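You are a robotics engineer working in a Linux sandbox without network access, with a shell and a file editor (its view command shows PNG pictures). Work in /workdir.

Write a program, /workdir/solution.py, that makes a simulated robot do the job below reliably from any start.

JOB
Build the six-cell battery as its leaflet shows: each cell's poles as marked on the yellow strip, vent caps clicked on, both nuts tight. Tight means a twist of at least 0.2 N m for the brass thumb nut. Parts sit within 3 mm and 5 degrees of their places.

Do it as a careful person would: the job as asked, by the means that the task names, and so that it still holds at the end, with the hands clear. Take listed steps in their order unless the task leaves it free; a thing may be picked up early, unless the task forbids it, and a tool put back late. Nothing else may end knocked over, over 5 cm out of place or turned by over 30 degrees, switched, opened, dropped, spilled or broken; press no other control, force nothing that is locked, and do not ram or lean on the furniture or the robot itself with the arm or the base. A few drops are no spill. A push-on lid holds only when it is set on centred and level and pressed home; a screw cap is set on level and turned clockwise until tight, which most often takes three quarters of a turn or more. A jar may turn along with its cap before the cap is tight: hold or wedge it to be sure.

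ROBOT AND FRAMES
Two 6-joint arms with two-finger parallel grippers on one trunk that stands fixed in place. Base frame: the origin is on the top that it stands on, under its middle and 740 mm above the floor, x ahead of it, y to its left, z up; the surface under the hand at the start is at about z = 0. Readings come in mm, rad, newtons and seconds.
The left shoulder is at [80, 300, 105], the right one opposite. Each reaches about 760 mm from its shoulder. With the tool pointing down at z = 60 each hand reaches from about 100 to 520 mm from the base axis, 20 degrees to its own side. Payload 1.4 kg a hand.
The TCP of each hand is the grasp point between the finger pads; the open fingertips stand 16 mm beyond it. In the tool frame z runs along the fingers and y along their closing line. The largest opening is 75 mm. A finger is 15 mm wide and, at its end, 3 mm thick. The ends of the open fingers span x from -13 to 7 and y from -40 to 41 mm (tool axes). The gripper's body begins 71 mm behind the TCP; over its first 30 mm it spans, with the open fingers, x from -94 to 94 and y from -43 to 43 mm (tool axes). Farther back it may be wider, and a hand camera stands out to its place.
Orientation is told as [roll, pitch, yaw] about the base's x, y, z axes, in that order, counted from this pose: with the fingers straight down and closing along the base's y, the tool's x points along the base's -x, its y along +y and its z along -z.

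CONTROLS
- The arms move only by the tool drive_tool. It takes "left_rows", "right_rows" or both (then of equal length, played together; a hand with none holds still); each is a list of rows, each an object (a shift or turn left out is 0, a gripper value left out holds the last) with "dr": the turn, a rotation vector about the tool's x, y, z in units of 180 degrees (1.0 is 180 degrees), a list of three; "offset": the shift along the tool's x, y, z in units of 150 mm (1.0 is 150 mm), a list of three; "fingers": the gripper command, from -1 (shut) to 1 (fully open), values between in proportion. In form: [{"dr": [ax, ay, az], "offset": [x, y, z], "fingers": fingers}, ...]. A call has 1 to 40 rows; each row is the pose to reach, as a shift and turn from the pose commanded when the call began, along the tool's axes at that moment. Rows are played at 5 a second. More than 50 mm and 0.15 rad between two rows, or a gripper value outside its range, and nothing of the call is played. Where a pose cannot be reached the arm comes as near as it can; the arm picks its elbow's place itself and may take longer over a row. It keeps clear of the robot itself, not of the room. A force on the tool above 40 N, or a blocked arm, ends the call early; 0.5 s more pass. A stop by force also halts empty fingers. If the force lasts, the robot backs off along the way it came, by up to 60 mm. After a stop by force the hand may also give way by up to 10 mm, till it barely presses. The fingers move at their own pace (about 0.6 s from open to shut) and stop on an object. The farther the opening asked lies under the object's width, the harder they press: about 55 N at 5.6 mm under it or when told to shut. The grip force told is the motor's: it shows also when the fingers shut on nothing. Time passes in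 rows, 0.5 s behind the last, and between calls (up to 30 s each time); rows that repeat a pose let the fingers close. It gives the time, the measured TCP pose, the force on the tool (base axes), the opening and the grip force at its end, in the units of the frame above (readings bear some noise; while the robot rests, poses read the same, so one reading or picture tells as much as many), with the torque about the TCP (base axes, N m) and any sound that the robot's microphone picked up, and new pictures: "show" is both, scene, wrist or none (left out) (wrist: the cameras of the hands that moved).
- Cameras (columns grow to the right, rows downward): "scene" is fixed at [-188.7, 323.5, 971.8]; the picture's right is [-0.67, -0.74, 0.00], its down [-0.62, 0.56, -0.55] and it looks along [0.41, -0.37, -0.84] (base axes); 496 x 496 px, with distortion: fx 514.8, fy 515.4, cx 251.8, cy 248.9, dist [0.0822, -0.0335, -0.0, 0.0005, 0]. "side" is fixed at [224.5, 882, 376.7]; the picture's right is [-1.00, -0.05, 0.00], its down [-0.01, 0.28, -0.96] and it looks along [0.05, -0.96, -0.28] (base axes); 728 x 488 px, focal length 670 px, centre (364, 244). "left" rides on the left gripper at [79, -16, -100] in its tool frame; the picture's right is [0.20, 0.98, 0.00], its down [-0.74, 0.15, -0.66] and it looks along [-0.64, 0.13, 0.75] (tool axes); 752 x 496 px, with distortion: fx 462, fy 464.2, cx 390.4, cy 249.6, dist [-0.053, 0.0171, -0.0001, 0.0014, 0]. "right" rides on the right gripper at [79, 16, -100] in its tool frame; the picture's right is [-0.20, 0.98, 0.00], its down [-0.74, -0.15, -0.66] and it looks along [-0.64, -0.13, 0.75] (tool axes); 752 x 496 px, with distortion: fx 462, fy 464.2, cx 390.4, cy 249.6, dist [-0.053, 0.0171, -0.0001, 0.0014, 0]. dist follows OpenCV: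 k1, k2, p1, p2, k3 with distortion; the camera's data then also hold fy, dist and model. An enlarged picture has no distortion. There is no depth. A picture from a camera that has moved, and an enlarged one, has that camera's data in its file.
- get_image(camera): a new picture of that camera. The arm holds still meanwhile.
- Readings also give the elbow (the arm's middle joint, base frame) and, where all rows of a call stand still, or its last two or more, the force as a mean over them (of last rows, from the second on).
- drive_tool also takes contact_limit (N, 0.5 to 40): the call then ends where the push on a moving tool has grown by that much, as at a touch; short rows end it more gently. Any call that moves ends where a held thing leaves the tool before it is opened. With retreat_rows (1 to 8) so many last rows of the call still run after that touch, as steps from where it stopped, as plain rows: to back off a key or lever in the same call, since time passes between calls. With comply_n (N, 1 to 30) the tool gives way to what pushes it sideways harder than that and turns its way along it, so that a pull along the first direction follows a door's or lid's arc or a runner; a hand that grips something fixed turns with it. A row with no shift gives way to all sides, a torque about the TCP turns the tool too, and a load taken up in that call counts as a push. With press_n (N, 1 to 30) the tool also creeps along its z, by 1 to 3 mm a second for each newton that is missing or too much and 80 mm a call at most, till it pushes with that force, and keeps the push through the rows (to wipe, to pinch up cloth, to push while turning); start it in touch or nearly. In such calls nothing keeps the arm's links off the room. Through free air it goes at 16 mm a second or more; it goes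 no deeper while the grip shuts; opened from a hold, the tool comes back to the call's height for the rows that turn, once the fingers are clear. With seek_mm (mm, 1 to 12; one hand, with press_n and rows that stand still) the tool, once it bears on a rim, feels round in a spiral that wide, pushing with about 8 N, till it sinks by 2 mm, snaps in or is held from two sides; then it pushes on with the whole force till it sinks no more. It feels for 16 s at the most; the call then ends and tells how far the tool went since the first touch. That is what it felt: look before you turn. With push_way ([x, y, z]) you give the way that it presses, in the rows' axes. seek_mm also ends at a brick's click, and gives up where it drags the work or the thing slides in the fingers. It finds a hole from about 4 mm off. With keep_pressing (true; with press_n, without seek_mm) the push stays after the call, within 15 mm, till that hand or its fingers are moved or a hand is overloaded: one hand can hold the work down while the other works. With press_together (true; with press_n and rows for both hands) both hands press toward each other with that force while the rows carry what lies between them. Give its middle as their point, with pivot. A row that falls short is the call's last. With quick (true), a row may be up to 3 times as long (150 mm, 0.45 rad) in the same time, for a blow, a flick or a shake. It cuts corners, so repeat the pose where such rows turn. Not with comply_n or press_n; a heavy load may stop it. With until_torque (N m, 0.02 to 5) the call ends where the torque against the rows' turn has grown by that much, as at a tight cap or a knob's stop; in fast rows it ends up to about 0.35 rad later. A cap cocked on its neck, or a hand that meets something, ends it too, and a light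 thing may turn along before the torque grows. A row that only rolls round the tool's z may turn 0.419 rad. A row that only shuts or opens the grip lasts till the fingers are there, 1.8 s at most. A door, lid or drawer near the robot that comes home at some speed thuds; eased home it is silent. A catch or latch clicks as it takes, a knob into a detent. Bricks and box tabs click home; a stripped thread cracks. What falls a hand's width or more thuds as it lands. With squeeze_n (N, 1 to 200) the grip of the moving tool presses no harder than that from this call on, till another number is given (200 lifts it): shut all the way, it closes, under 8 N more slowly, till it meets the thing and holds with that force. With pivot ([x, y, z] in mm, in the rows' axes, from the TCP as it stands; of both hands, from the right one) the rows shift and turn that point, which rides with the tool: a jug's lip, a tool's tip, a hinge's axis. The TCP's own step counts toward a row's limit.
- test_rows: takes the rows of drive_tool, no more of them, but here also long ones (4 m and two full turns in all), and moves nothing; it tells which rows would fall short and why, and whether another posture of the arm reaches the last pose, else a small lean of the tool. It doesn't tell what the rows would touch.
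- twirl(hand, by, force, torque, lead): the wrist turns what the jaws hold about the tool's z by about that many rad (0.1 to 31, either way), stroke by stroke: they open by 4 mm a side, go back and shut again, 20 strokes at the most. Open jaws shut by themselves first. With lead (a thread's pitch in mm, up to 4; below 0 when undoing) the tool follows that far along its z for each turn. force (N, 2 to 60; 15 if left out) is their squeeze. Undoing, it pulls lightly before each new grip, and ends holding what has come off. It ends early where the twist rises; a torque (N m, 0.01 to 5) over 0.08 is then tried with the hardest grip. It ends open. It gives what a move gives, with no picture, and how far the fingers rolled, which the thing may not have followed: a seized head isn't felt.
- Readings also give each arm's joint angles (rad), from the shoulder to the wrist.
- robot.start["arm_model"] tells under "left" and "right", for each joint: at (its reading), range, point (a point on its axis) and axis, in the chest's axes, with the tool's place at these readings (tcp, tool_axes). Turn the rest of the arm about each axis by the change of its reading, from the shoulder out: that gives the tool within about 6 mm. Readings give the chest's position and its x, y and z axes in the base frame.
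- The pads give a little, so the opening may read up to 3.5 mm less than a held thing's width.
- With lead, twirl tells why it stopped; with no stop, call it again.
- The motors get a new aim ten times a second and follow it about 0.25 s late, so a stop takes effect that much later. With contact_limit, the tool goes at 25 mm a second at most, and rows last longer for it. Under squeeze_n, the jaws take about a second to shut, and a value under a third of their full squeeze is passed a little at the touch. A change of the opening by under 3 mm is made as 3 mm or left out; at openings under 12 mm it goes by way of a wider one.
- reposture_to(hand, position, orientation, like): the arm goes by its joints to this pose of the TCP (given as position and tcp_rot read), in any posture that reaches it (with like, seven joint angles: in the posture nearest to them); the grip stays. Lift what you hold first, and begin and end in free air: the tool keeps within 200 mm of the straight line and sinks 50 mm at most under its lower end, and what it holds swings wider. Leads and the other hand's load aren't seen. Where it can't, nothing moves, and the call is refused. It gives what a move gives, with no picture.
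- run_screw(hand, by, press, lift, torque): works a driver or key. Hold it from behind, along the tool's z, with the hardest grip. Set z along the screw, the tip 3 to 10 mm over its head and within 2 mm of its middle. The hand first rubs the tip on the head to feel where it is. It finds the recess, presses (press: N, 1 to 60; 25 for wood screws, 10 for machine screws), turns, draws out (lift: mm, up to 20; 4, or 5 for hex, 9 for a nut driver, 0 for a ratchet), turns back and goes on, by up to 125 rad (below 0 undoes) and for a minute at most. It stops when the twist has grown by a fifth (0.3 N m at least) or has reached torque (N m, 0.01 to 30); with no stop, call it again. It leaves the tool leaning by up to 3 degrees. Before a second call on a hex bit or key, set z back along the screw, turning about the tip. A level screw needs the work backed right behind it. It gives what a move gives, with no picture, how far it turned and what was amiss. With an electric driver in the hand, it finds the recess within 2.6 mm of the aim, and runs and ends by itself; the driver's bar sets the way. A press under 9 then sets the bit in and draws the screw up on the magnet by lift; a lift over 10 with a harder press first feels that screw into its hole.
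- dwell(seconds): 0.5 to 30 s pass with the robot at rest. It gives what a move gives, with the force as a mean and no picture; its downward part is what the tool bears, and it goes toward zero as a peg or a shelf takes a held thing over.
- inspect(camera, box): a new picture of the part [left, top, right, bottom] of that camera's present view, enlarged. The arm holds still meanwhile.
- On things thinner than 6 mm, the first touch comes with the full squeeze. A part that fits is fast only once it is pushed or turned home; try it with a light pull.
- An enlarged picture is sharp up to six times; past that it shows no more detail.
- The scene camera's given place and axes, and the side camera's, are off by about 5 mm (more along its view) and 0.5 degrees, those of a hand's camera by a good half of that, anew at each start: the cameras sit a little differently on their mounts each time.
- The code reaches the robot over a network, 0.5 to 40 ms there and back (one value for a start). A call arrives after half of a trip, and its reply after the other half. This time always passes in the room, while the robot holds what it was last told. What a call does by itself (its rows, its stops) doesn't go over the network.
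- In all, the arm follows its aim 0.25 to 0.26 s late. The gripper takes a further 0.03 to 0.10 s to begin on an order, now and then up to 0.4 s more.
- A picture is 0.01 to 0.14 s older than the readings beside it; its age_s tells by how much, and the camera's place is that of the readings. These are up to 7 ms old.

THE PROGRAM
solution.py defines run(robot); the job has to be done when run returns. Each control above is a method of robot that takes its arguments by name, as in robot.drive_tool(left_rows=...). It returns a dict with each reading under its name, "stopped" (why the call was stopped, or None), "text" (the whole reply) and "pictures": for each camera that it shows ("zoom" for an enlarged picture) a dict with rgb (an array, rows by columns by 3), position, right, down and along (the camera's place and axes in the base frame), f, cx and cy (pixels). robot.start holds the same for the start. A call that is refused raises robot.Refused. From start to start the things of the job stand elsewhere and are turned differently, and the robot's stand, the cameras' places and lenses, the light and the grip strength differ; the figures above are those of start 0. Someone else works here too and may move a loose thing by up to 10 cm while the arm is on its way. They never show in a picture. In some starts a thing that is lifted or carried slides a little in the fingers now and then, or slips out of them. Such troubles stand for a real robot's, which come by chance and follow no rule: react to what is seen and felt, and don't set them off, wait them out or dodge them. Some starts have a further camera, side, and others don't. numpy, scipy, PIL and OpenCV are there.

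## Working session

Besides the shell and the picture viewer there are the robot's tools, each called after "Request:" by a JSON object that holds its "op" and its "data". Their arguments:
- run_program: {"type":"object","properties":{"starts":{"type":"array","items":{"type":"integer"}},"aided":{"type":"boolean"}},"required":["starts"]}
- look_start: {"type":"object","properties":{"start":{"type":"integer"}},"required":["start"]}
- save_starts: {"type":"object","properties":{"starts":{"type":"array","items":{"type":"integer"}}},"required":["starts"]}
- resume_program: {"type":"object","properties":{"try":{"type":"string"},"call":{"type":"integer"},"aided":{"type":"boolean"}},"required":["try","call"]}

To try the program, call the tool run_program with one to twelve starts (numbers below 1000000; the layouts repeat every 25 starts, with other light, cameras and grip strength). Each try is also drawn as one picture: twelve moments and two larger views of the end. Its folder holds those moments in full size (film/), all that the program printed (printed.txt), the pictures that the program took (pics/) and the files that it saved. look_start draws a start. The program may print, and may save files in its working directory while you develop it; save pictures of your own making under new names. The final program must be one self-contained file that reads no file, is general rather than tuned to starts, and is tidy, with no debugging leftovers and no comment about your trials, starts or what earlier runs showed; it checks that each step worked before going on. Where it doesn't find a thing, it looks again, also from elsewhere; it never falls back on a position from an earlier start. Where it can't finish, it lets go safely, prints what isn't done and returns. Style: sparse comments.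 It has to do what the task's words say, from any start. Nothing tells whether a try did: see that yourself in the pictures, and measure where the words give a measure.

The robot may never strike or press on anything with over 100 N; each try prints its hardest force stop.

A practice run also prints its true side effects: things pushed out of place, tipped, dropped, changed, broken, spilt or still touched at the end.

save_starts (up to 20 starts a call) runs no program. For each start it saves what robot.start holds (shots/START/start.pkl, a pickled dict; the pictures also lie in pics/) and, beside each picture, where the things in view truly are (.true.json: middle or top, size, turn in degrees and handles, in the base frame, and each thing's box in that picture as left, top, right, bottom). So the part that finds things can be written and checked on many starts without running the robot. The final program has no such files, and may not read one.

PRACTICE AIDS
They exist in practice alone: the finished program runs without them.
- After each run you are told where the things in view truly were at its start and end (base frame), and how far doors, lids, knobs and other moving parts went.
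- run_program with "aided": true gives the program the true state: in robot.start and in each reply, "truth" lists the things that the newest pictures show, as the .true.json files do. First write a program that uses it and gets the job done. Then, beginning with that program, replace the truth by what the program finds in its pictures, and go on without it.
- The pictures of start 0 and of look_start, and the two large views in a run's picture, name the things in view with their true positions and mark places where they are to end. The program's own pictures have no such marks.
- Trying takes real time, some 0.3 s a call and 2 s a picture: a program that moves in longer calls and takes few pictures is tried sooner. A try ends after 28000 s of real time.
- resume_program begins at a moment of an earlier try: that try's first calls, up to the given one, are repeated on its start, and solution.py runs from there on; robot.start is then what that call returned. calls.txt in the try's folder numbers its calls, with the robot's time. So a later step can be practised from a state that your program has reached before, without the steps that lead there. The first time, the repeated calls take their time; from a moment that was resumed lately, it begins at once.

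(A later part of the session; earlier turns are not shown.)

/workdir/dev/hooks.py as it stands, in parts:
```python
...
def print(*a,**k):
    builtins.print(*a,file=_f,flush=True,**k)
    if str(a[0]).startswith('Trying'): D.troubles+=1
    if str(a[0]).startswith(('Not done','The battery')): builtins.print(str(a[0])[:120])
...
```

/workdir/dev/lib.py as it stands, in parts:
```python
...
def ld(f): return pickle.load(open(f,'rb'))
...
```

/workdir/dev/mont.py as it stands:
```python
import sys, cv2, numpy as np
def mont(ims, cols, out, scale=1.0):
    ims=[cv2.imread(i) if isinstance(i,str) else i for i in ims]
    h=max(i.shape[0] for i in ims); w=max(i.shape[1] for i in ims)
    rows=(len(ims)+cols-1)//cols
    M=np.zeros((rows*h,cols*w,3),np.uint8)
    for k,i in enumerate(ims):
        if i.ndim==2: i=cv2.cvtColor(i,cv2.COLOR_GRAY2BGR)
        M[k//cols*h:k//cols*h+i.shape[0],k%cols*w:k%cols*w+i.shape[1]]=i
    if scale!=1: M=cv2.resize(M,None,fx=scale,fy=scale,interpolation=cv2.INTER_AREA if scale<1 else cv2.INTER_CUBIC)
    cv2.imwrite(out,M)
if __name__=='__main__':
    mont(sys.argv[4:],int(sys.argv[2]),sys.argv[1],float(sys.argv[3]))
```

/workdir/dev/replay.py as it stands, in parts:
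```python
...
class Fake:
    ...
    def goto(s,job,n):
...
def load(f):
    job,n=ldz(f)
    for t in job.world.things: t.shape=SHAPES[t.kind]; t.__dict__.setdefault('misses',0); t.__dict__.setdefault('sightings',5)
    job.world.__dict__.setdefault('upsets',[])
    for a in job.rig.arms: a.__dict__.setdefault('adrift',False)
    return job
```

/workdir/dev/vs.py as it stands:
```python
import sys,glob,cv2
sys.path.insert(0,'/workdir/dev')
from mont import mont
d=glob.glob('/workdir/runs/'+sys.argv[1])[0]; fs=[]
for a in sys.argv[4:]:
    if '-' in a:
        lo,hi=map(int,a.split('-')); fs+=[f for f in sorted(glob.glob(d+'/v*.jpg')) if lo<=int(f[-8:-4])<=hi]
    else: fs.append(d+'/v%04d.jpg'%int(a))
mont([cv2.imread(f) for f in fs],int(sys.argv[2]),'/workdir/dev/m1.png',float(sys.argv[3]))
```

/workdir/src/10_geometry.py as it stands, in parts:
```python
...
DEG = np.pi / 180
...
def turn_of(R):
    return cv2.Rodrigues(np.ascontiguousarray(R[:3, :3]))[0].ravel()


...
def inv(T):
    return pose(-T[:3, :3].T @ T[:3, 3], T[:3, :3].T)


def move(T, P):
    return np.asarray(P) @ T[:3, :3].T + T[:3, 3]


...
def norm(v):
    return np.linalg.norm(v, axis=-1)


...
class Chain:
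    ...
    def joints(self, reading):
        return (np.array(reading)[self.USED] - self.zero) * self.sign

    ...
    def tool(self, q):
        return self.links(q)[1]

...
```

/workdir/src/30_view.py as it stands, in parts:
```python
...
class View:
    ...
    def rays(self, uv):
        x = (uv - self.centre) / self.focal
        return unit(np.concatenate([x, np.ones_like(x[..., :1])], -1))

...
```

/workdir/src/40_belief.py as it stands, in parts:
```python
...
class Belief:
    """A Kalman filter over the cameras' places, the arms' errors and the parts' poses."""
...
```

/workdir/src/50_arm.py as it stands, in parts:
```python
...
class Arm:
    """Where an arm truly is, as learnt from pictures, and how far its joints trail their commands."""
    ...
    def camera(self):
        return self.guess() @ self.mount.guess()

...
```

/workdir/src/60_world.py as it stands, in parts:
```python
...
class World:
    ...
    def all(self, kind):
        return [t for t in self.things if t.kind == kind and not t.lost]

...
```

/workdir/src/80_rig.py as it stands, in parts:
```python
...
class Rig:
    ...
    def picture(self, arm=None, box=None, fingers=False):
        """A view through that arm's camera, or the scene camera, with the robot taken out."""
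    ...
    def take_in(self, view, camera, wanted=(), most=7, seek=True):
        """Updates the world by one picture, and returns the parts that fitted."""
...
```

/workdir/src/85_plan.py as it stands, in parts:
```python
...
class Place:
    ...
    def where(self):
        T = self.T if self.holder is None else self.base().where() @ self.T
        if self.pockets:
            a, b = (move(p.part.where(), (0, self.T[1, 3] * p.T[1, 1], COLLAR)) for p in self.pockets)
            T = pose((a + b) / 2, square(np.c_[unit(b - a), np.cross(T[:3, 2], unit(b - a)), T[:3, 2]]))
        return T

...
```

```bash
cd /workdir; export OMP_NUM_THREADS=1; grep -n "found\|forget" runs/034_start113/log.txt | cut -c1-120; python3 dev/vs.py 034_start113 3 0.6 428-445
```

```text
1:   found leaflet [ 618. -206.] z 132 up [-0.5   0.    0.87] 0.89 call 11
2:   found carrier [ 303. -150.] z 71 up [-0.  0.  1.] 0.68 call 11
3:   found cell [ 55. 137.] z 53 up [0. 0. 1.] 0.63 call 11
4:   found cell [ 89. -77.] z 53 up [0. 0. 1.] 0.70 call 11
5:   found cell [234.  50.] z 53 up [-0.  0.  1.] 0.66 call 11
6:   found cell [229. 120.] z 53 up [ 0. -0.  1.] 0.69 call 11
7:   found cell [408. 144.] z 53 up [0. 0. 1.] 0.73 call 11
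8:   found cover [ 483. -191.] z 20 up [-0. -0.  1.] 0.91 call 11
9:   found link [ 226. -413.] z 11 up [-0. -0.  1.] 0.77 call 11
10:   found link [ 453. -441.] z 11 up [-0. -0.  1.] 0.78 call 11
11:   found link [ 461. -547.] z 11 up [ 0. -0.  1.] 0.74 call 11
12:   found cap [176. -26.] z 8 up [0. 0. 1.] 0.64 call 11
14:   found cap [ 266. -349.] z 8 up [-0.  0.  1.] 0.84 call 12
15:   found cap [ 426. -254.] z 8 up [-0. -0.  1.] 0.84 call 12
16:   found cap [ 379. -285.] z 8 up [-0. -0.  1.] 0.86 call 12
17:   found nut [ 347. -370.] z 8 up [-0.  0.  1.] 0.93 call 12
19:   found cell [496. 200.] z 53 up [ 0. -0.  1.] 0.90 call 13
27:   found link [  89. -174.] z 11 up [-0.  0.  1.] 0.78 call 19
28:   found cap [ 296. -516.] z 8 up [ 0. -0.  1.] 0.86 call 19
33:   forget cap [176.22 -26.26   0.  ]
34:   found cap [ 132. -304.] z 8 up [-0.  0.  1.] 0.81 call 26
35:   found nut [176. -22.] z 8 up [0. 0. 1.] 0.86 call 26
37:   found link [ 150. -477.] z 11 up [-0. -0.  1.] 0.77 call 28
39:   forget nut [175.81 -22.24  -0.  ]
51:   forget cell [ 94.54 -70.38  90.27]
52:   found nut [176. -23.] z 8 up [-0. -0.  1.] 0.87 call 41
54:   found cell [ 91. -77.] z 53 up [0. 0. 1.] 0.80 call 43
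56:   found cap [ 272. -145.] z 30 up [-0.8   0.01  0.6 ] 0.90 call 45
114:   forget nut [176.27 -22.18  -0.02]
128:   found nut [176. -15.] z 13 up [-1. -0.  0.] 0.68 call 149
158:   forget cell [123.41   6.37  94.08]
160:   forget nut [168.39 -15.69  12.7 ]
161:   found cell [121.  96.] z 26 up [-0. -1. -0.] 0.78 call 190
162:   found nut [177. -21.] z 8 up [-0.  0.  1.] 0.85 call 190
164:   forget cell [ 57.38 138.46   0.01]
165:   found cell [ 45. 162.] z 53 up [-0.  0.  1.] 0.79 call 192
177:   forget nut [176.77 -21.03  -0.  ]
180:   found link [-227.   -9.] z 11 up [0. 0. 1.] 0.74 call 214
226:   found nut [177. -23.] z 8 up [-0.  0.  1.] 0.71 call 272
238:   found cap [ 633. -443.] z 8 up [0. 0. 1.] 0.84 call 287
434:   forget cap [ 266.61 -144.71   22.76]
```

View /workdir/dev/m1.png

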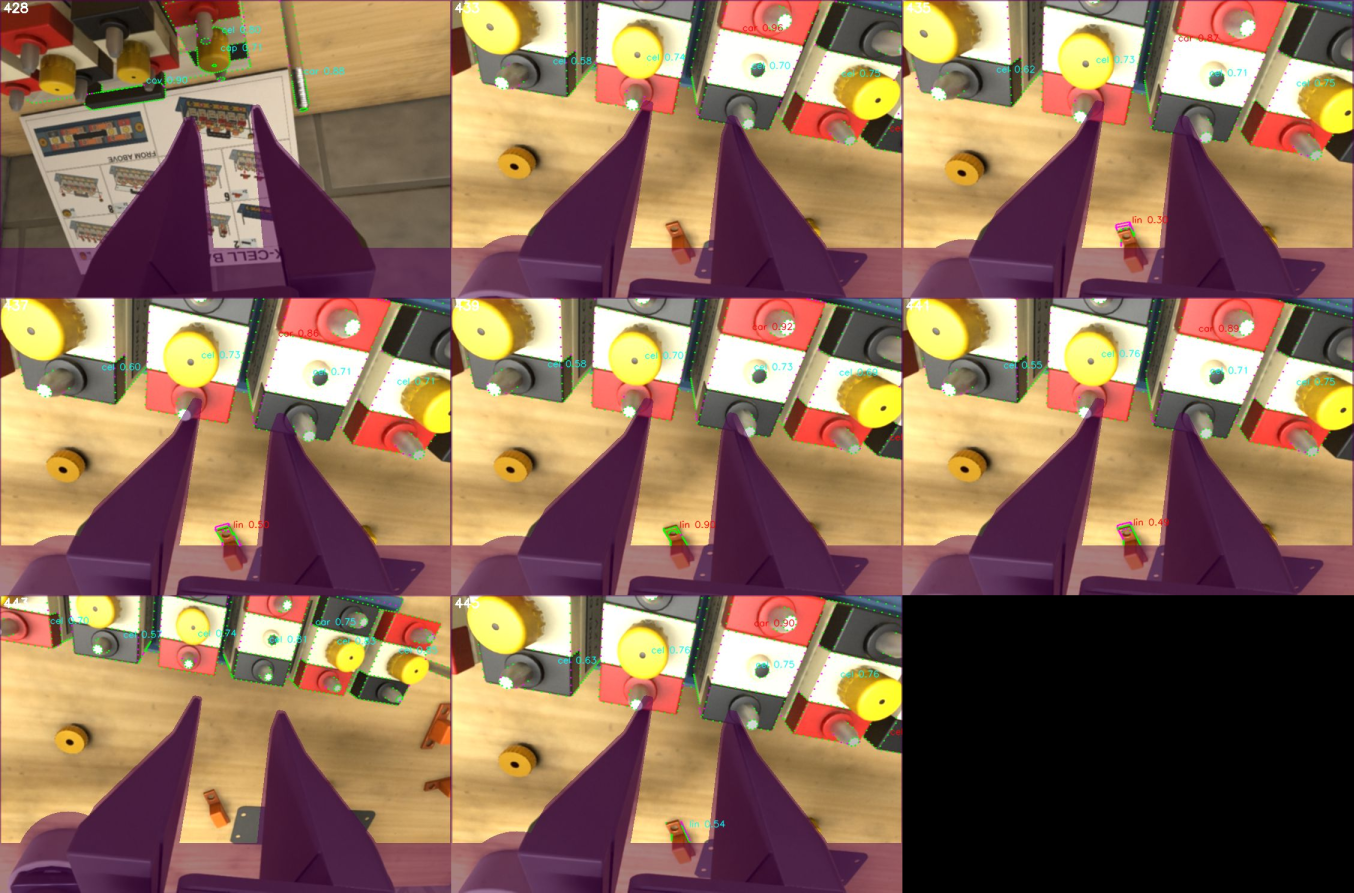

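```bash
cd /workdir; export OMP_NUM_THREADS=1; grep -n -A1 "forget nut" runs/034_start113/log.txt | cut -c1-150; python3 - <<'E'
import pickle,collections,re
out,model,chest,aimed=pickle.load(open('dev/self.pkl','rb'))
print(len(out))
c=collections.Counter(re.sub(r'[-\d.]+','#',t) for _,t in out)
for k,v in c.most_common(14): print(v,k[:400])
for _,t in out[:5]: print(t)
E
grep -l "self.pkl" dev/*.py
```

```text
39:   forget nut [175.81 -22.24  -0.  ]
40-   look 30 W car=83 cel=84 cel=73 cel=75 cel=76 cel=73 cel=75 nut!37 cel!28 cel!26 cap!25 nut!34 nut!31
--
114:   forget nut [176.27 -22.18  -0.02]
115-   look 131 W cel=70 cel!0 nut!32 cel!18 nut!17 nut=73
--
160:   forget nut [168.39 -15.69  12.7 ]
161-   found cell [121.  96.] z 26 up [-0. -1. -0.] 0.78 call 190
--
177:   forget nut [176.77 -21.03  -0.  ]
178-   look 206 W car=81 cel=68 lin=83 cel!0 nut!27 cel!0 cap!55 lin=76 cap!17 nut=43 nut!40
dev/r_self.py
dev/t21.py
dev/t22.pyTraceback (most recent call last):
  File "<stdin>", line 2, in <module>
ValueError: not enough values to unpack (expected 4, got 2)
```

```bash
cd /workdir; export OMP_NUM_THREADS=1; cat dev/t22.py; find runs -name self.pkl; python3 - <<'E'
import pickle,collections,re,glob
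out,model,chest,aimed=pickle.load(open(glob.glob('runs/*/self.pkl')[0],'rb'))
print(len(out))
c=collections.Counter(re.sub(r'[-\d.]+','#',t) for _,t in out)
for k,v in c.most_common(14): print(v,k[:400])
for _,t in out[:5]: print(t)
E
cd dev; python3 - <<'E'
import cv2,numpy as np
ims=[cv2.imread('../runs/034_start113/v%04d.jpg'%n) for n in (26,30,131,206)]
cv2.imwrite('m1.png',np.vstack([np.hstack(ims[:2]),np.hstack(ims[2:])]))
E
```

```text
from lib import *
from scipy.optimize import minimize
S,OK=ld('self.pkl'); OK=OK[::3]
start=ld('../shots/1/start.pkl'); B=Belief(); arm=Arm(B,start,'right'); print(arm.chain.base)
def pre(Q):
    P,r=arm.balls(Q,40.); hand=len(r)-14
    g=(norm(P[:, :hand, None] - P[:,None,-6:]) - r[:hand, None] - r[-6:]).min((1,2))
    pole=(norm(P[:,:,None]-POLE_BALLS[:,:3])-r[:,None]-POLE_BALLS[:,3]).min((1,2))
    return P[:,:hand]-arm.chain.base*(1,1,0),r[:hand],g,pole
A,Bk=pre(S),pre(OK)
def gap(x,D):
    P,r,g,pole=D
    boxes=np.array([[x[0],-x[2],-50,x[1],x[2],x[3]],[x[4],-x[6],-50,x[5],x[6],x[7]]])
    b=(box_gaps(P.reshape(-1,3),boxes).reshape(len(P),-1)-r).min(1)
    return np.array([b,g-x[8],pole+18])
def cost(x): return np.abs(gap(x,A).min(0)).clip(0,15).mean()+3*np.maximum(-gap(x,Bk).min(0),0).mean()
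best=None
for x0 in ([-40,40,100,25,-35,35,35,70,0],[-60,60,110,45,-35,35,60,70,0]):
    r=minimize(cost,np.array(x0,float),method='Powell',options=dict(maxfev=500,xtol=.5,ftol=.01)); print(r.x,r.fun)
    G=gap(r.x,A)
    for k in range(3): m=G.argmin(0)==k; print(k,m.sum(),np.percentile(G[k,m],[0,5,25,50,75,95,99,100]))
runs/026_start1/self.pkl
1020
75 every row is in reach
50 right hand would fall short: row #, #, #, #, #, #, #, #, #, #, #, # (row #: the arm would meet the robot's body; short by # mm and # rad; no clear posture reaches the last pose from here)
47 right hand would fall short: row #, #, #, #, #, #, #, #, #, # (row #: the arm would meet the robot's body; short by # mm and # rad; no clear posture reaches the last pose from here)
45 right hand would fall short: row #, #, #, #, #, #, #, #, #, #, #, #, # (row #: the arm would meet the robot's body; short by # mm and # rad; no clear posture reaches the last pose from here)
44 right hand would fall short: row #, #, #, #, #, #, #, # (row #: the arm would meet the robot's body; short by # mm and # rad; no clear posture reaches the last pose from here)
42 right hand would fall short: row #, #, #, #, #, #, #, #, #, #, # (row #: the arm would meet the robot's body; short by # mm and # rad; no clear posture reaches the last pose from here)
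40 right hand would fall short: row #, #, #, # (row #: the arm would meet the robot's body; short by # mm and # rad; no clear posture reaches the last pose from here; it does with the tool turned by [#, #, #] rad about the base axes)
39 right hand would fall short: row #, #, #, #, #, #, #, #, #, #, #, #, #, # (row #: the arm would meet the robot's body; short by # mm and # rad; no clear posture reaches the last pose from here)
36 right hand would fall short: row #, #, #, #, # (row #: the arm would meet the robot's body; short by # mm and # rad; no clear posture reaches the last pose from here; it does with the tool turned by [#, #, #] rad about the base axes)
34 right hand would fall short: row #, #, #, #, #, # (row #: the arm would meet the robot's body; short by # mm and # rad; no clear posture reaches the last pose from here)
32 right hand would fall short: row #, #, #, #, #, # (row #: the arm would meet the robot's body; short by # mm and # rad; no clear posture reaches the last pose from here; it does with the tool turned by [#, #, #] rad about the base axes)
30 right hand would fall short: row #, #, #, #, #, #, #, #, # (row #: the arm would meet the robot's body; short by # mm and # rad; no clear posture reaches the last pose from here)
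28 right hand would fall short: row #, #, # (row #: the arm would meet the robot's body; short by # mm and # rad; no clear posture reaches the last pose from here; it does with the tool turned by [#, #, #] rad about the base axes)
28 right hand would fall short: row #, #, #, #, #, #, # (row #: the arm would meet the robot's body; short by # mm and # rad; no clear posture reaches the last pose from here)
right hand would fall short: row 27, 28, 29, 30, 31, 32, 33, 34, 35, 36, 37, 38, 39, 40 (row 27: the arm would meet the robot's body; short by 9.0 mm and 0.017 rad; no clear posture reaches the last pose from here)
right hand would fall short: row 29, 30, 31, 32, 33, 34, 35, 36, 37, 38, 39, 40 (row 29: the arm would meet the robot's body; short by 11.0 mm and 0.035 rad; no clear posture reaches the last pose from here; it does with the tool turned by [-0.524, 0.017, 0.087] rad about the base axes)
right hand would fall short: row 35, 36, 37, 38, 39, 40 (row 35: the arm would meet the robot's body; short by 6.0 mm and 0.0 rad; no clear posture reaches the last pose from here; it does with the tool turned by [-0.209, 0.122, -0.105] rad about the base axes)
right hand would fall short: row 32, 33, 34, 35, 36, 37, 38, 39, 40 (row 32: the arm would meet the robot's body; short by 8.0 mm and 0.017 rad; no clear posture reaches the last pose from here; it does with the tool turned by [0.227, 0.017, 0.122] rad about the base axes)
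right hand would fall short: row 30, 31, 32, 33, 34, 35, 36, 37, 38, 39, 40 (row 30: the arm would meet the robot's body; short by 4.0 mm and 0.017 rad; no clear posture reaches the last pose from here; it does with the tool turned by [0.175, 0.209, -0.454] rad about the base axes)
```

View /workdir/dev/m1.png

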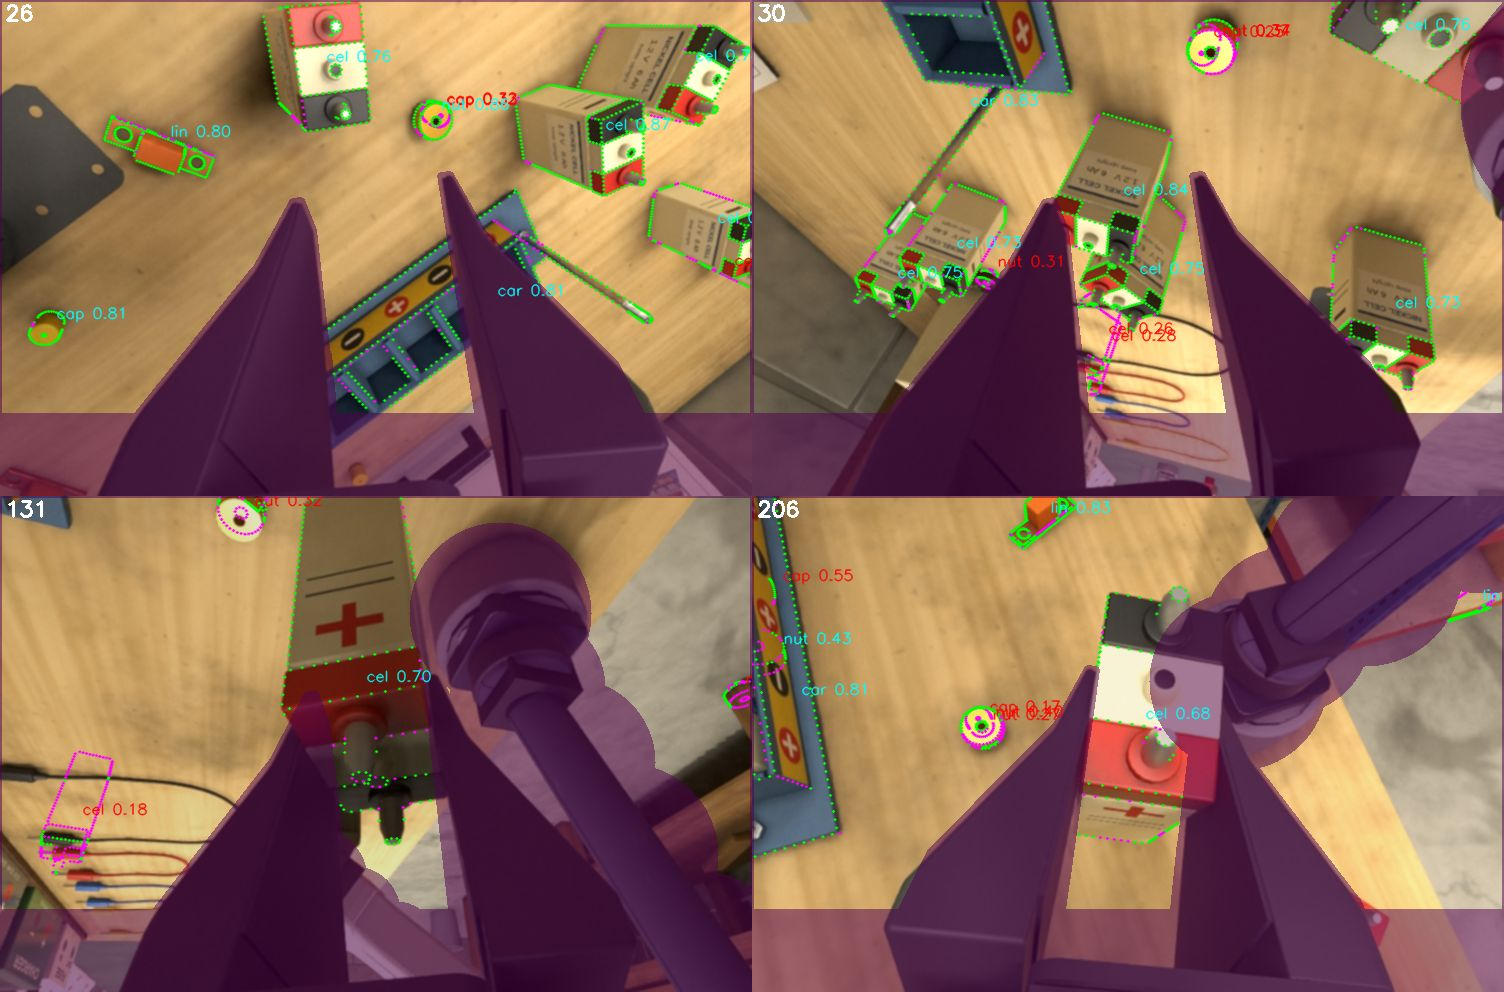

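```bash
cd /workdir; export OMP_NUM_THREADS=1; grep -n "found\|forget" runs/034_start114/log.txt | cut -c1-120; sed -n '240,264p' runs/034_start114/log.txt | cut -c1-200;  python3 dev/vs.py 034_start114 3 0.65 340-362
```

```text
1:   found leaflet [618. -45.] z 132 up [-0.5   0.    0.87] 0.87 call 11
2:   found carrier [355. -39.] z 74 up [-0.01 -0.    1.  ] 0.66 call 11
3:   found cell [583. 269.] z 53 up [ 0. -0.  1.] 0.62 call 11
4:   found cover [492. -28.] z 19 up [-0. -0.  1.] 0.88 call 11
6:   found link [ 400. -261.] z 11 up [-0. -0.  1.] 0.94 call 12
7:   found link [ 560. -370.] z 11 up [-0.  0.  1.] 0.75 call 12
8:   found link [ 488. -403.] z 11 up [-0. -0.  1.] 0.77 call 12
9:   found cap [ 288. -345.] z 8 up [ 0. -0.  1.] 0.88 call 12
10:   found cap [ 479. -306.] z 8 up [ 0. -0.  1.] 0.88 call 12
11:   found cap [ 364. -371.] z 8 up [-0. -0.  1.] 0.88 call 12
12:   found cap [ 384. -311.] z 8 up [-0.  0.  1.] 0.87 call 12
13:   found nut [ 235. -216.] z 8 up [-0.  0.  1.] 0.90 call 12
14:   found nut [ 262. -292.] z 8 up [-0.  0.  1.] 0.92 call 12
16:   found cell [446. 275.] z 53 up [-0.  0.  1.] 0.77 call 13
19:   found link [ 181. -423.] z 11 up [-0. -0.  1.] 0.78 call 15
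20:   found cap [ 145. -323.] z 8 up [-0. -0.  1.] 0.83 call 15
24:   found cell [237.  -1.] z 53 up [0. 0. 1.] 0.74 call 19
29:   found cap [ 199. -140.] z 8 up [-0. -0.  1.] 0.78 call 28
31:   found cell [315. 180.] z 53 up [ 0. -0.  1.] 0.76 call 30
33:   found cell [149.   9.] z 53 up [-0. -0.  1.] 0.80 call 32
35:   found link [  89. -100.] z 11 up [-0.  0.  1.] 0.85 call 35
37:   found cell [ 84. 115.] z 53 up [-0.  0.  1.] 0.74 call 37
276:   forget cap [ 143.44 -323.52    0.01]
280:   found cap [ 143. -323.] z 8 up [ 0. -0.  1.] 0.84 call 363
288:   forget nut [ 261.44 -293.62   -0.02]
294:   forget nut [ 234.9  -217.1    -0.01]
295:   found nut [ 261. -293.] z 8 up [ 0. -0.  1.] 0.76 call 372
297:   found nut [ 235. -216.] z 8 up [-0.  0.  1.] 0.91 call 375
   SOUND 336 heard: snap
  insert 324-337 0.4s vent cap 4 True off [ 0.28 -0.06  2.07  0.  ] rel [-0.21  0.18 -0.06] F [-0.7 -0.9  0.7] q [ 0.67  0.32  1.46  1.21 -0.14 -0.82]
   look 341 W car=73 cov=83 cel=83 cap=77
  check 340-342 0.2s vent cap 4 off [0.1  0.75 0.6  0.  ] rel [-0.02  0.1   0.75]
ADVANCE 342 t=486 cpu=50 done 11 things 22
  choose 342-342 0.3s none
  choose 342-342 0.3s none
  choose 342-342 0.5s none
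  choose 342-342 0.3s none
  choose 342-342 0.7s cost 22.4 right cap at [ 144. -324.] -> ['vent cap 1']
   STOP 343 stopped in row 21 (right hand): the arm was blocked (arm near the robot's body); the commanded pose is now the measured one
Trying again: the right arm was stopped: stopped in row 21 (right hand): the arm was blocked (arm near the robot's body); the commanded pose is now the measured one
RECOVER 343 493.1 [('right', array([ 156., -321.,   55.]), 41.5)]
   look 345 W lin=80 nut=80 cap=83
ADVANCE 345 t=496 cpu=53 done 11 things 22
  choose 345-345 0.3s none
  choose 345-345 0.3s none
  choose 345-345 0.5s none
  choose 345-345 0.3s none
  choose 345-345 0.6s cost 26.9 right cap at [ 144. -323.] -> ['vent cap 1']
  route 345-345 1.0s margin 5
   look 347 W lin=80 cap=88 nut!75 nut!0
   look 349 W cap=81 lin=78
   settle 349 0 [-1.1  0.   0.7  0.   0.5 -0.1] -> [-1.1  0.   0.7  0.   0.5 -0.1] True
   settle 350 6 [ 0.9 -0.4 -7.6 -0.2 -0.6 -0.3] -> [ 2.7 -1.6 -8.  -1.2 -1.9  6.6] False
```

View /workdir/dev/m1.png

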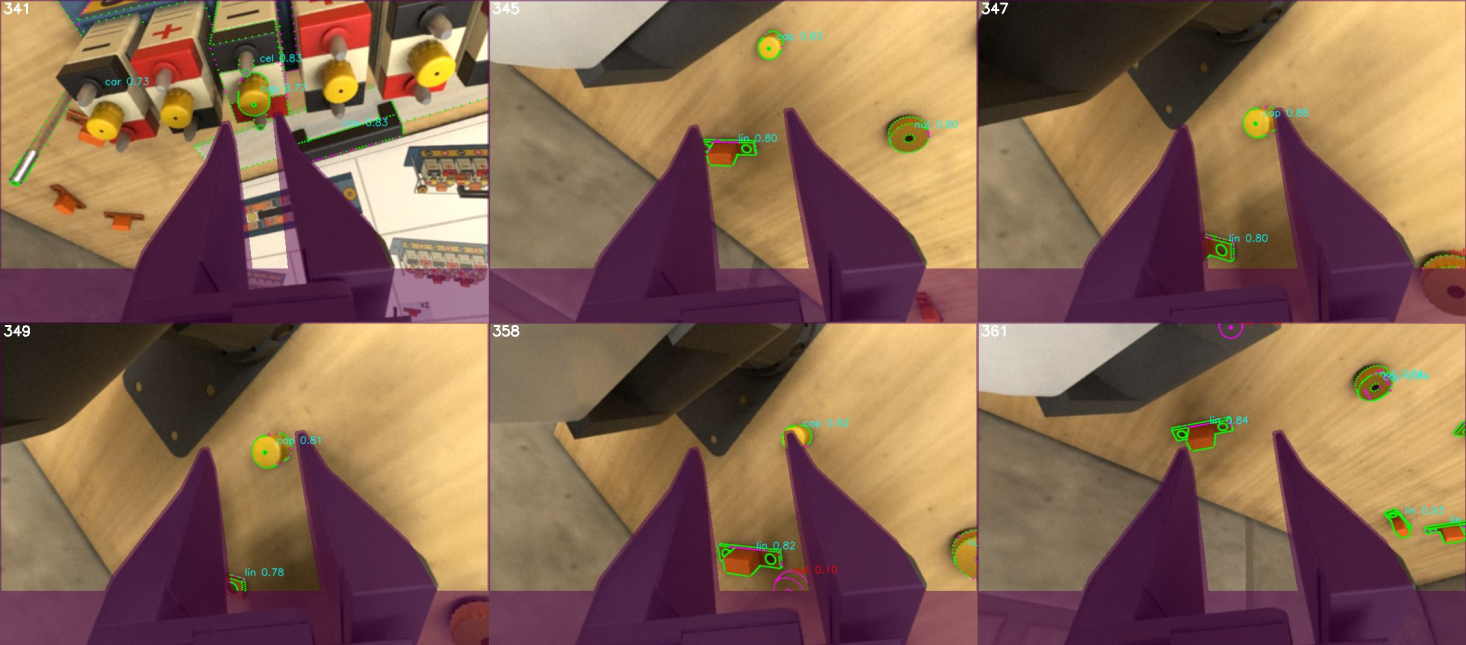

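```bash
cd /workdir/dev; export OMP_NUM_THREADS=1; cat t21.py; cat > t44.py <<'E'
from replay import *
for d in sorted(glob.glob('../runs/03[24]*')):
    job=load(d+'/end.pkl'); print(d,[(a.stand.T[:3,3]-a.chain.base,turn_of(a.stand.T)/DEG, a.bend.value[:6]/DEG) for a in job.rig.arms])
E
python3 t44.py
```

```text
from lib import *
import re,collections
out,model,chest,aimed=ld('../runs/026_start1/self.pkl')
start=ld('../shots/1/start.pkl'); B=Belief(); arm=Arm(B,start,'right')
why=collections.Counter(); S=[]; OK=[]
for Q,t in out:
    m=re.search(r'\(row (\d+): ([^;]*);',t)
    why[m and m.group(2)]+=1
    if m and 'body' in m.group(2) or m and 'meet' in m.group(2):
        k=int(m.group(1))-1
        if k>8: S.append((Q[k-1]+Q[k])/2); OK+=list(Q[8:k-1:3])
    elif not m: OK+=list(Q[9::3])
print(why); S=np.array(S); OK=np.array(OK); print(len(S),len(OK))
def parts(Q):
    P,r=arm.balls(Q,40.); hand=len(r)-14
    own=np.concatenate([P[:, -6:], np.tile(arm.chain.base * (1, 1, 0.3), (len(P), 1, 1))], 1)
    g=norm(P[:, :hand, None] - own[:, None]) - r[:hand, None] - np.r_[r[-6:], 45]
    pole=norm(P[:,:,None]-POLE_BALLS[:,:3])-r[:,None]-POLE_BALLS[:,3]
    return P,r,g,pole
P,r,g,pole=parts(S); a=g.min((1,2)); b=pole.min((1,2))
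isown=a<b
print('own',isown.sum(),np.percentile(a[isown],[0,5,25,50,75,95,100])); print('pole',np.percentile(b[~isown],[0,5,25,50,75,95,100]))
print(collections.Counter([tuple(map(int,np.unravel_index(x.argmin(),x.shape))) for x in g[isown]]).most_common(20))
print(collections.Counter([tuple(map(int,np.unravel_index(x.argmin(),x.shape))) for x in pole[~isown]]).most_common(12))
print(len(r)-14, 2*len(FINGER_BALLS))
P,r,g,pole=parts(OK); print('ok',np.percentile(g.min((1,2)),[0,1,5,25]),np.percentile(pole.min((1,2)),[0,1,5,25]))
pickle.dump((S,OK),open('self.pkl','wb'))
P,r,g,pole=parts(S); a=g.min((1,2)); b=pole.min((1,2))
k=np.nonzero((a>7)&(b>0))[0]; print(len(k))
for i in k[np.argsort(-a[k])][:45]:
    j=np.unravel_index(g[i].argmin(),g[i].shape); T=arm.chain.tool(S[i])
    fore=(norm(P[i,:86,None]-P[i,88:94])-r[:86,None]-r[88:94]); jf=np.unravel_index(fore.argmin(),fore.shape)
    print(S[i],'%.0f'%a[i],tuple(map(int,j)),'pole %.0f'%b[i],'tcp',(T[:3,3]-arm.chain.base*(1,1,0)).round(),'fore %.0f'%fore.min(),tuple(map(int,jf)))
../runs/032_start104 [(array([22.48, -9.76, -2.86]), array([ 0.16, -0.8 ,  0.11]), array([0.27, 0.17, 0.34, 1.13, 0.22, 1.33])), (array([ 27.71, -14.69,  -2.81]), array([-0.22, -0.55,  0.  ]), array([ 0.01,  0.03,  0.15,  1.64,  1.63, -4.85]))]
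../runs/032_start105 [(array([-18.47,  -1.46,   0.81]), array([ 0.17, -0.3 ,  0.02]), array([ 0.05, -0.03,  0.18, -4.2 ,  0.21,  2.52])), (array([-0.18, -2.43, -2.76]), array([-0.28, -0.49, -0.15]), array([-0.36,  0.12,  0.1 ,  0.53,  1.63, -0.83]))]
../runs/032_start106 [(array([12.83, -9.36, -0.65]), array([ 0.45, -0.67, -0.34]), array([-0.77,  0.39,  0.22,  3.69,  1.93, -1.52])), (array([-11.14,  -7.89,  -1.25]), array([-0.09, -0.66, -0.24]), array([-0.55,  0.43, -0.15, -1.2 ,  0.82,  1.09]))]
../runs/032_start107 [(array([ 1.68,  9.85, -3.39]), array([ 0.22, -1.15,  0.26]), array([ 0.62,  0.76, -0.18,  1.7 , -1.72,  2.11])), (array([-14.39,   6.67,  -0.46]), array([-0.21, -1.25, -0.01]), array([-0.04,  0.65,  0.3 , -3.07,  0.68,  0.81]))]
../runs/034_start108 [(array([ 1.21,  0.73, -1.44]), array([-0.  , -0.59, -0.2 ]), array([-0.47,  0.49, -0.34, -0.39,  2.21, -2.96])), (array([-4.15,  5.77, -1.03]), array([-0.02, -1.4 ,  0.  ]), array([-0.01,  1.04,  0.02, -1.8 , -0.05,  0.66]))]
../runs/034_start109 [(array([ 5.77,  5.89, -2.22]), array([ 0.27, -0.62,  0.06]), array([ 0.14,  0.45,  0.09,  2.35, -1.27, -5.18])), (array([ 0.35,  8.02, -2.38]), array([ 0.14, -0.77,  0.22]), array([ 0.51,  0.67, -0.32,  1.27, -1.92, -0.48]))]
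../runs/034_start110 [(array([ 4.57,  3.57, -0.99]), array([ 0.16, -0.62,  0.11]), array([ 0.25,  0.4 , -0.23, -2.72, -0.85,  2.56])), (array([31.05, -0.94, -3.53]), array([-0.32, -0.72,  0.27]), array([ 0.62,  0.38, -0.12,  2.64, -0.91, -1.04]))]
../runs/034_start111 [(array([-2.46,  0.93, -2.15]), array([ 0.09, -0.76, -0.01]), array([-0.  ,  0.5 , -0.61, -1.91,  2.34,  0.07])), (array([10.4 ,  2.55, -4.09]), array([-0.13, -0.65,  0.15]), array([ 0.36,  0.34, -0.61,  0.12,  0.16, -2.9 ]))]
../runs/034_start113 [(array([-1.07,  0.2 , -3.16]), array([ 0.21, -0.43, -0.01]), array([-0.02,  0.07, -0.36,  0.86,  0.5 ,  2.09])), (array([ 0.76, -3.89, -2.77]), array([-0.32, -1.51, -0.27]), array([-0.63,  0.88,  0.49,  0.33,  2.87, -2.44]))]
../runs/034_start114 [(array([17.74, 12.91, -2.72]), array([ 0.12, -1.26,  0.27]), array([ 0.65,  0.91,  0.35,  2.69, -0.16, -2.03])), (array([31.57, 11.75, -5.82]), array([ 0.09, -0.77,  0.35]), array([ 0.8 ,  0.72, -0.45,  5.06, -0.53, -4.21]))]
```

```bash
cd /workdir/dev; export OMP_NUM_THREADS=1; python3 - <<'E'
import cv2,numpy as np
ims=[cv2.imread('../runs/034_start113/v0026.jpg'),cv2.imread('../runs/034_start114/v0349.jpg')]
cv2.imwrite('m1.png',np.hstack(ims))
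E
ls ../runs/034_start114/*.pkl ../runs/034_start113/*.pkl | head -70 | xargs -n1 basename | tr '\n' ' '; cat kin0.py | head -60
```

```text
end.pkl job0030.pkl job0037.pkl job0045.pkl job0075.pkl job0103.pkl job0122.pkl job0146.pkl job0173.pkl job0184.pkl job0192.pkl job0214.pkl job0239.pkl job0258.pkl job0285.pkl job0314.pkl job0339.pkl job0365.pkl job0392.pkl job0429.pkl job0441.pkl job0443.pkl job0453.pkl job0455.pkl job0465.pkl job0467.pkl job0477.pkl job0479.pkl job0489.pkl job0491.pkl job0501.pkl job0503.pkl job0513.pkl job0515.pkl job0518.pkl log.pkl end.pkl job0037.pkl job0064.pkl job0090.pkl job0115.pkl job0144.pkl job0172.pkl job0198.pkl job0226.pkl job0254.pkl job0281.pkl job0312.pkl job0342.pkl job0343.pkl job0345.pkl job0356.pkl job0358.pkl job0359.pkl job0363.pkl job0366.pkl job0375.pkl job0377.pkl job0379.pkl job0380.pkl job0382.pkl job0383.pkl job0385.pkl job0386.pkl job0388.pkl job0389.pkl job0391.pkl job0392.pkl log.pkl import numpy as np, cv2
from scipy.spatial.transform import Rotation as Rot
R0=np.diag([-1.,1,-1])
def rv(v): return Rot.from_rotvec(v).as_matrix()
def rlog(R): return Rot.from_matrix(R).as_rotvec()
def rpy2R(a): return Rot.from_euler('xyz',a).as_matrix()@R0
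def R2rpy(R): return Rot.from_matrix(R@R0).as_euler('xyz')
def T_(R,p):
    T=np.eye(4); T[:3,:3]=R; T[:3,3]=p; return T
J=[0,1,3,4,5,6]
class Kin:
    def __init__(s,start,h):
        m=start['arm_model'][h]; c=np.array([0,0,105.])
        s.at=np.array(m['at'])[J]; s.rng=np.array(m['range'])[J]
        s.pt=np.array(m['point'])[J]+c; s.ax=np.array(m['axis'])[J]; s.ax/=np.linalg.norm(s.ax,axis=1)[:,None]
        U,_,V=np.linalg.svd(np.array(m['tool_axes']).T)
        s.T0=T_(U@V,np.array(m['tcp'])+c)
    def fk(s,q,jac=False):
        T=np.eye(4); A=[];P=[]
        for i in range(6):
            A.append(T[:3,:3]@s.ax[i]); P.append(T[:3,:3]@s.pt[i]+T[:3,3])
            R=cv2.Rodrigues(s.ax[i]*(q[i]-s.at[i]))[0]; T=T@T_(R,s.pt[i]-R@s.pt[i])
        T=T@s.T0
        if jac:
            A=np.array(A);P=np.array(P)
            return T,np.vstack([np.cross(A,T[:3,3]-P).T,A.T])
        return T
    def ik(s,T,q):
        q=np.array(q,float)
        for _ in range(100):
            F,Jm=s.fk(q,True); e=np.r_[T[:3,3]-F[:3,3],200*rlog(T[:3,:3]@F[:3,:3].T)]; Jm[3:]*=200
            d=np.linalg.solve(Jm.T@Jm+25*np.eye(6),Jm.T@e); d*=min(1,.3/(abs(d).max()+1e-9))
            q=np.clip(q+d,s.rng[:,0],s.rng[:,1])
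            if abs(e).max()<.01: break
        return q,np.linalg.norm(e)
def pose(r,h): return T_(rpy2R(r[h+'_tcp_rot']),r[h+'_position'])
def joints(r,h): return np.array(r[h+'_joint angles'])[J]
```

View /workdir/dev/m1.png

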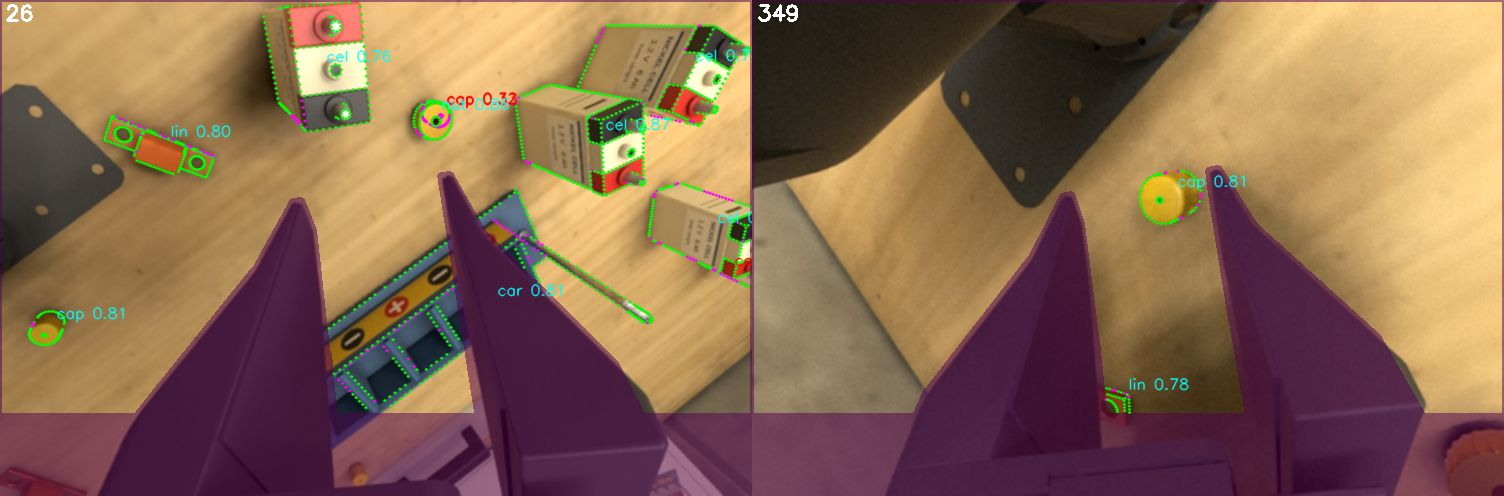

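```bash
cd /workdir/dev; export OMP_NUM_THREADS=1; cat > t45.py <<'E'
from replay import *
for d,pk,n,uvs in (('034_start113','job0030.pkl',26,[(35,111),(98,169),(41,210)]),('034_start114','job0356.pkl',349,[(965-752,99),(1020-752,173),(1075-752,104)])):
    job=load(f'../runs/{d}/{pk}'); F=Fake('../runs/'+d); arm=F.goto(job,n); v=job.rig.picture(arm); job.rig.take_in(v,arm.camera,seek=False)
    eye=arm.camera().T; r=v.rays(np.array(uvs,float))@eye[:3,:3].T; P=eye[:3,3]+r*((2-eye[2,3])/r[:,2:]); a=job.rig.arms[1]
    print(d,arm.name,P,'stand',a.stand.T[:3,3],'\nrel',move(inv(a.stand.T),P),'\nthings',[(t.kind,t.where()[:2,3].round(1)) for t in job.world.things if norm(t.where()[:2,3]-(60,-300))<200])
E
python3 t45.py
```

```text
034_start113 right [[  37.41 -210.01    2.  ]
 [  77.8  -209.78    2.  ]
 [  77.38 -250.02    2.  ]] stand [  61.27 -304.71  102.53] 
rel [[ -26.76   95.39  -99.13]
 [  13.61   95.76 -100.19]
 [  13.32   55.51 -100.49]] 
things [('link', array([  88.9, -174.5])), ('cap', array([ 132. , -303.5])), ('link', array([ 150.4, -476.8]))]
034_start114 right [[  53.41 -377.08    2.  ]
 [  93.87 -375.58    2.  ]
 [  93.45 -335.77    2.  ]] stand [  92.36 -288.37   99.98] 
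rel [[-41.01 -88.59 -97.24]
 [ -0.55 -87.36 -97.85]
 [ -0.7  -47.55 -97.91]] 
things [('nut', array([ 234.9, -217.1])), ('link', array([ 180.5, -424.4])), ('cap', array([ 143.3, -323.7]))]
```

```bash
cd /workdir/dev; export OMP_NUM_THREADS=1; cat > t46.py <<'E'
from replay import *
import re
for st in range(0,25,3):
    s=ld(f'../shots/{st}/start.pkl'); a=Arm(Belief(),s,'right'); q=a.chain.joints(s['right_joint angles']); print(st,a.chain.base,a.chain.tool(q)[:3,3]-s['right_position'],s['chest position'],s['arm_model']['right']['point'][0])
CAR={104:None,108:(346,17),109:(360,-271),110:(345,-22),111:(369,-54),113:(308,-144),114:(346,-60)}
for st,c in CAR.items():
    if c is None: continue
    job=load(f'../runs/034_start{st}/end.pkl'); g=job.world.all('carrier')[0].T[:2,3]-c
    for a in job.rig.arms:
        a.slack.T=np.eye(4); out=[]
        for q in ([0,.44,1.3,1.4,0,0],[0,0,1.8,1.3,0,0],[0,.3,1.5,1.1,0,0]):
            q=np.array(q); out.append(a.where(q)[:3,3]-a.chain.tool(q)[:3,3]-np.r_[g,0])
        print(st,a.name,'g',g,*out)
E
python3 t46.py
```

```text
0 [  60. -300.  105.] [0.12 0.38 0.16] [-0.0, 0.2, 104.8] [60.0, -300.0, -40.9]
3 [  60. -300.  105.] [ 0.04 -0.12 -0.44] [0.2, -0.0, 104.9] [60.0, -300.0, -40.9]
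6 [  60. -300.  105.] [-0.29  0.38 -0.43] [0.2, 0.0, 104.9] [60.0, -300.0, -40.9]
9 [  60. -300.  105.] [0.07 0.04 0.33] [-0.1, 0.1, 104.9] [60.0, -300.0, -40.9]
12 [  60. -300.  105.] [-0.11  0.37  0.19] [0.1, 0.2, 105.0] [60.0, -300.0, -40.9]
15 [  60. -300.  105.] [-0.07  0.42 -0.03] [-0.1, -0.0, 105.0] [60.0, -300.0, -40.9]
18 [  60. -300.  105.] [-0.15 -0.08  0.2 ] [0.0, -0.0, 105.2] [60.0, -300.0, -40.9]
21 [  60. -300.  105.] [0.16 0.06 0.05] [0.0, -0.0, 104.9] [60.0, -300.0, -40.9]
24 [  60. -300.  105.] [ 0.07  0.25 -0.14] [0.1, 0.1, 105.1] [60.0, -300.0, -40.9]
108 left g [4.51 5.3 ] [ 0.25 -0.1   0.95] [0.36 1.09 1.65] [-0.21 -0.38  2.08]
108 right g [4.51 5.3 ] [-0.68 -0.39  0.81] [-0.95 -0.38  1.18] [-1.18 -0.39  3.08]
109 left g [-3.42  7.7 ] [-0.54 -0.56  1.62] [-0.74 -0.96  1.3 ] [-1.11 -0.45 -0.57]
109 right g [-3.42  7.7 ] [-0.05 -0.82  0.98] [-0.24 -2.15  1.17] [-0.61 -0.5   0.25]
110 left g [19.76  1.26] [-2.74  0.24  0.75] [-2.73 -0.44  1.36] [-3.09  0.4   4.  ]
110 right g [19.76  1.26] [1.06 1.28 1.57] [ 0.81 -0.27  0.92] [ 0.55  1.61 -0.65]
111 left g [11.23  6.9 ] [-3.24  0.52  1.18] [-3.18  0.52  1.99] [-3.6   0.52  4.12]
111 right g [11.23  6.9 ] [1.36 1.44 0.75] [1.4  0.54 1.08] [1.09 1.65 1.73]
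113 left g [-1.36  0.49] [-1.7  -0.62  1.37] [-1.72 -0.59  1.14] [-2.09 -0.61  1.24]
113 right g [-1.36  0.49] [-0.85  0.55  0.91] [-1.32  2.21  0.22] [-1.61  0.15  0.56]
114 left g [10.35 18.59] [-4.84  0.74  1.3 ] [-5.44 -0.93  0.85] [-5.69  1.14 -1.35]
114 right g [10.35 18.59] [2.86 1.72 2.32] [ 2.59 -0.35  1.98] [ 1.64  2.2  -1.96]
```

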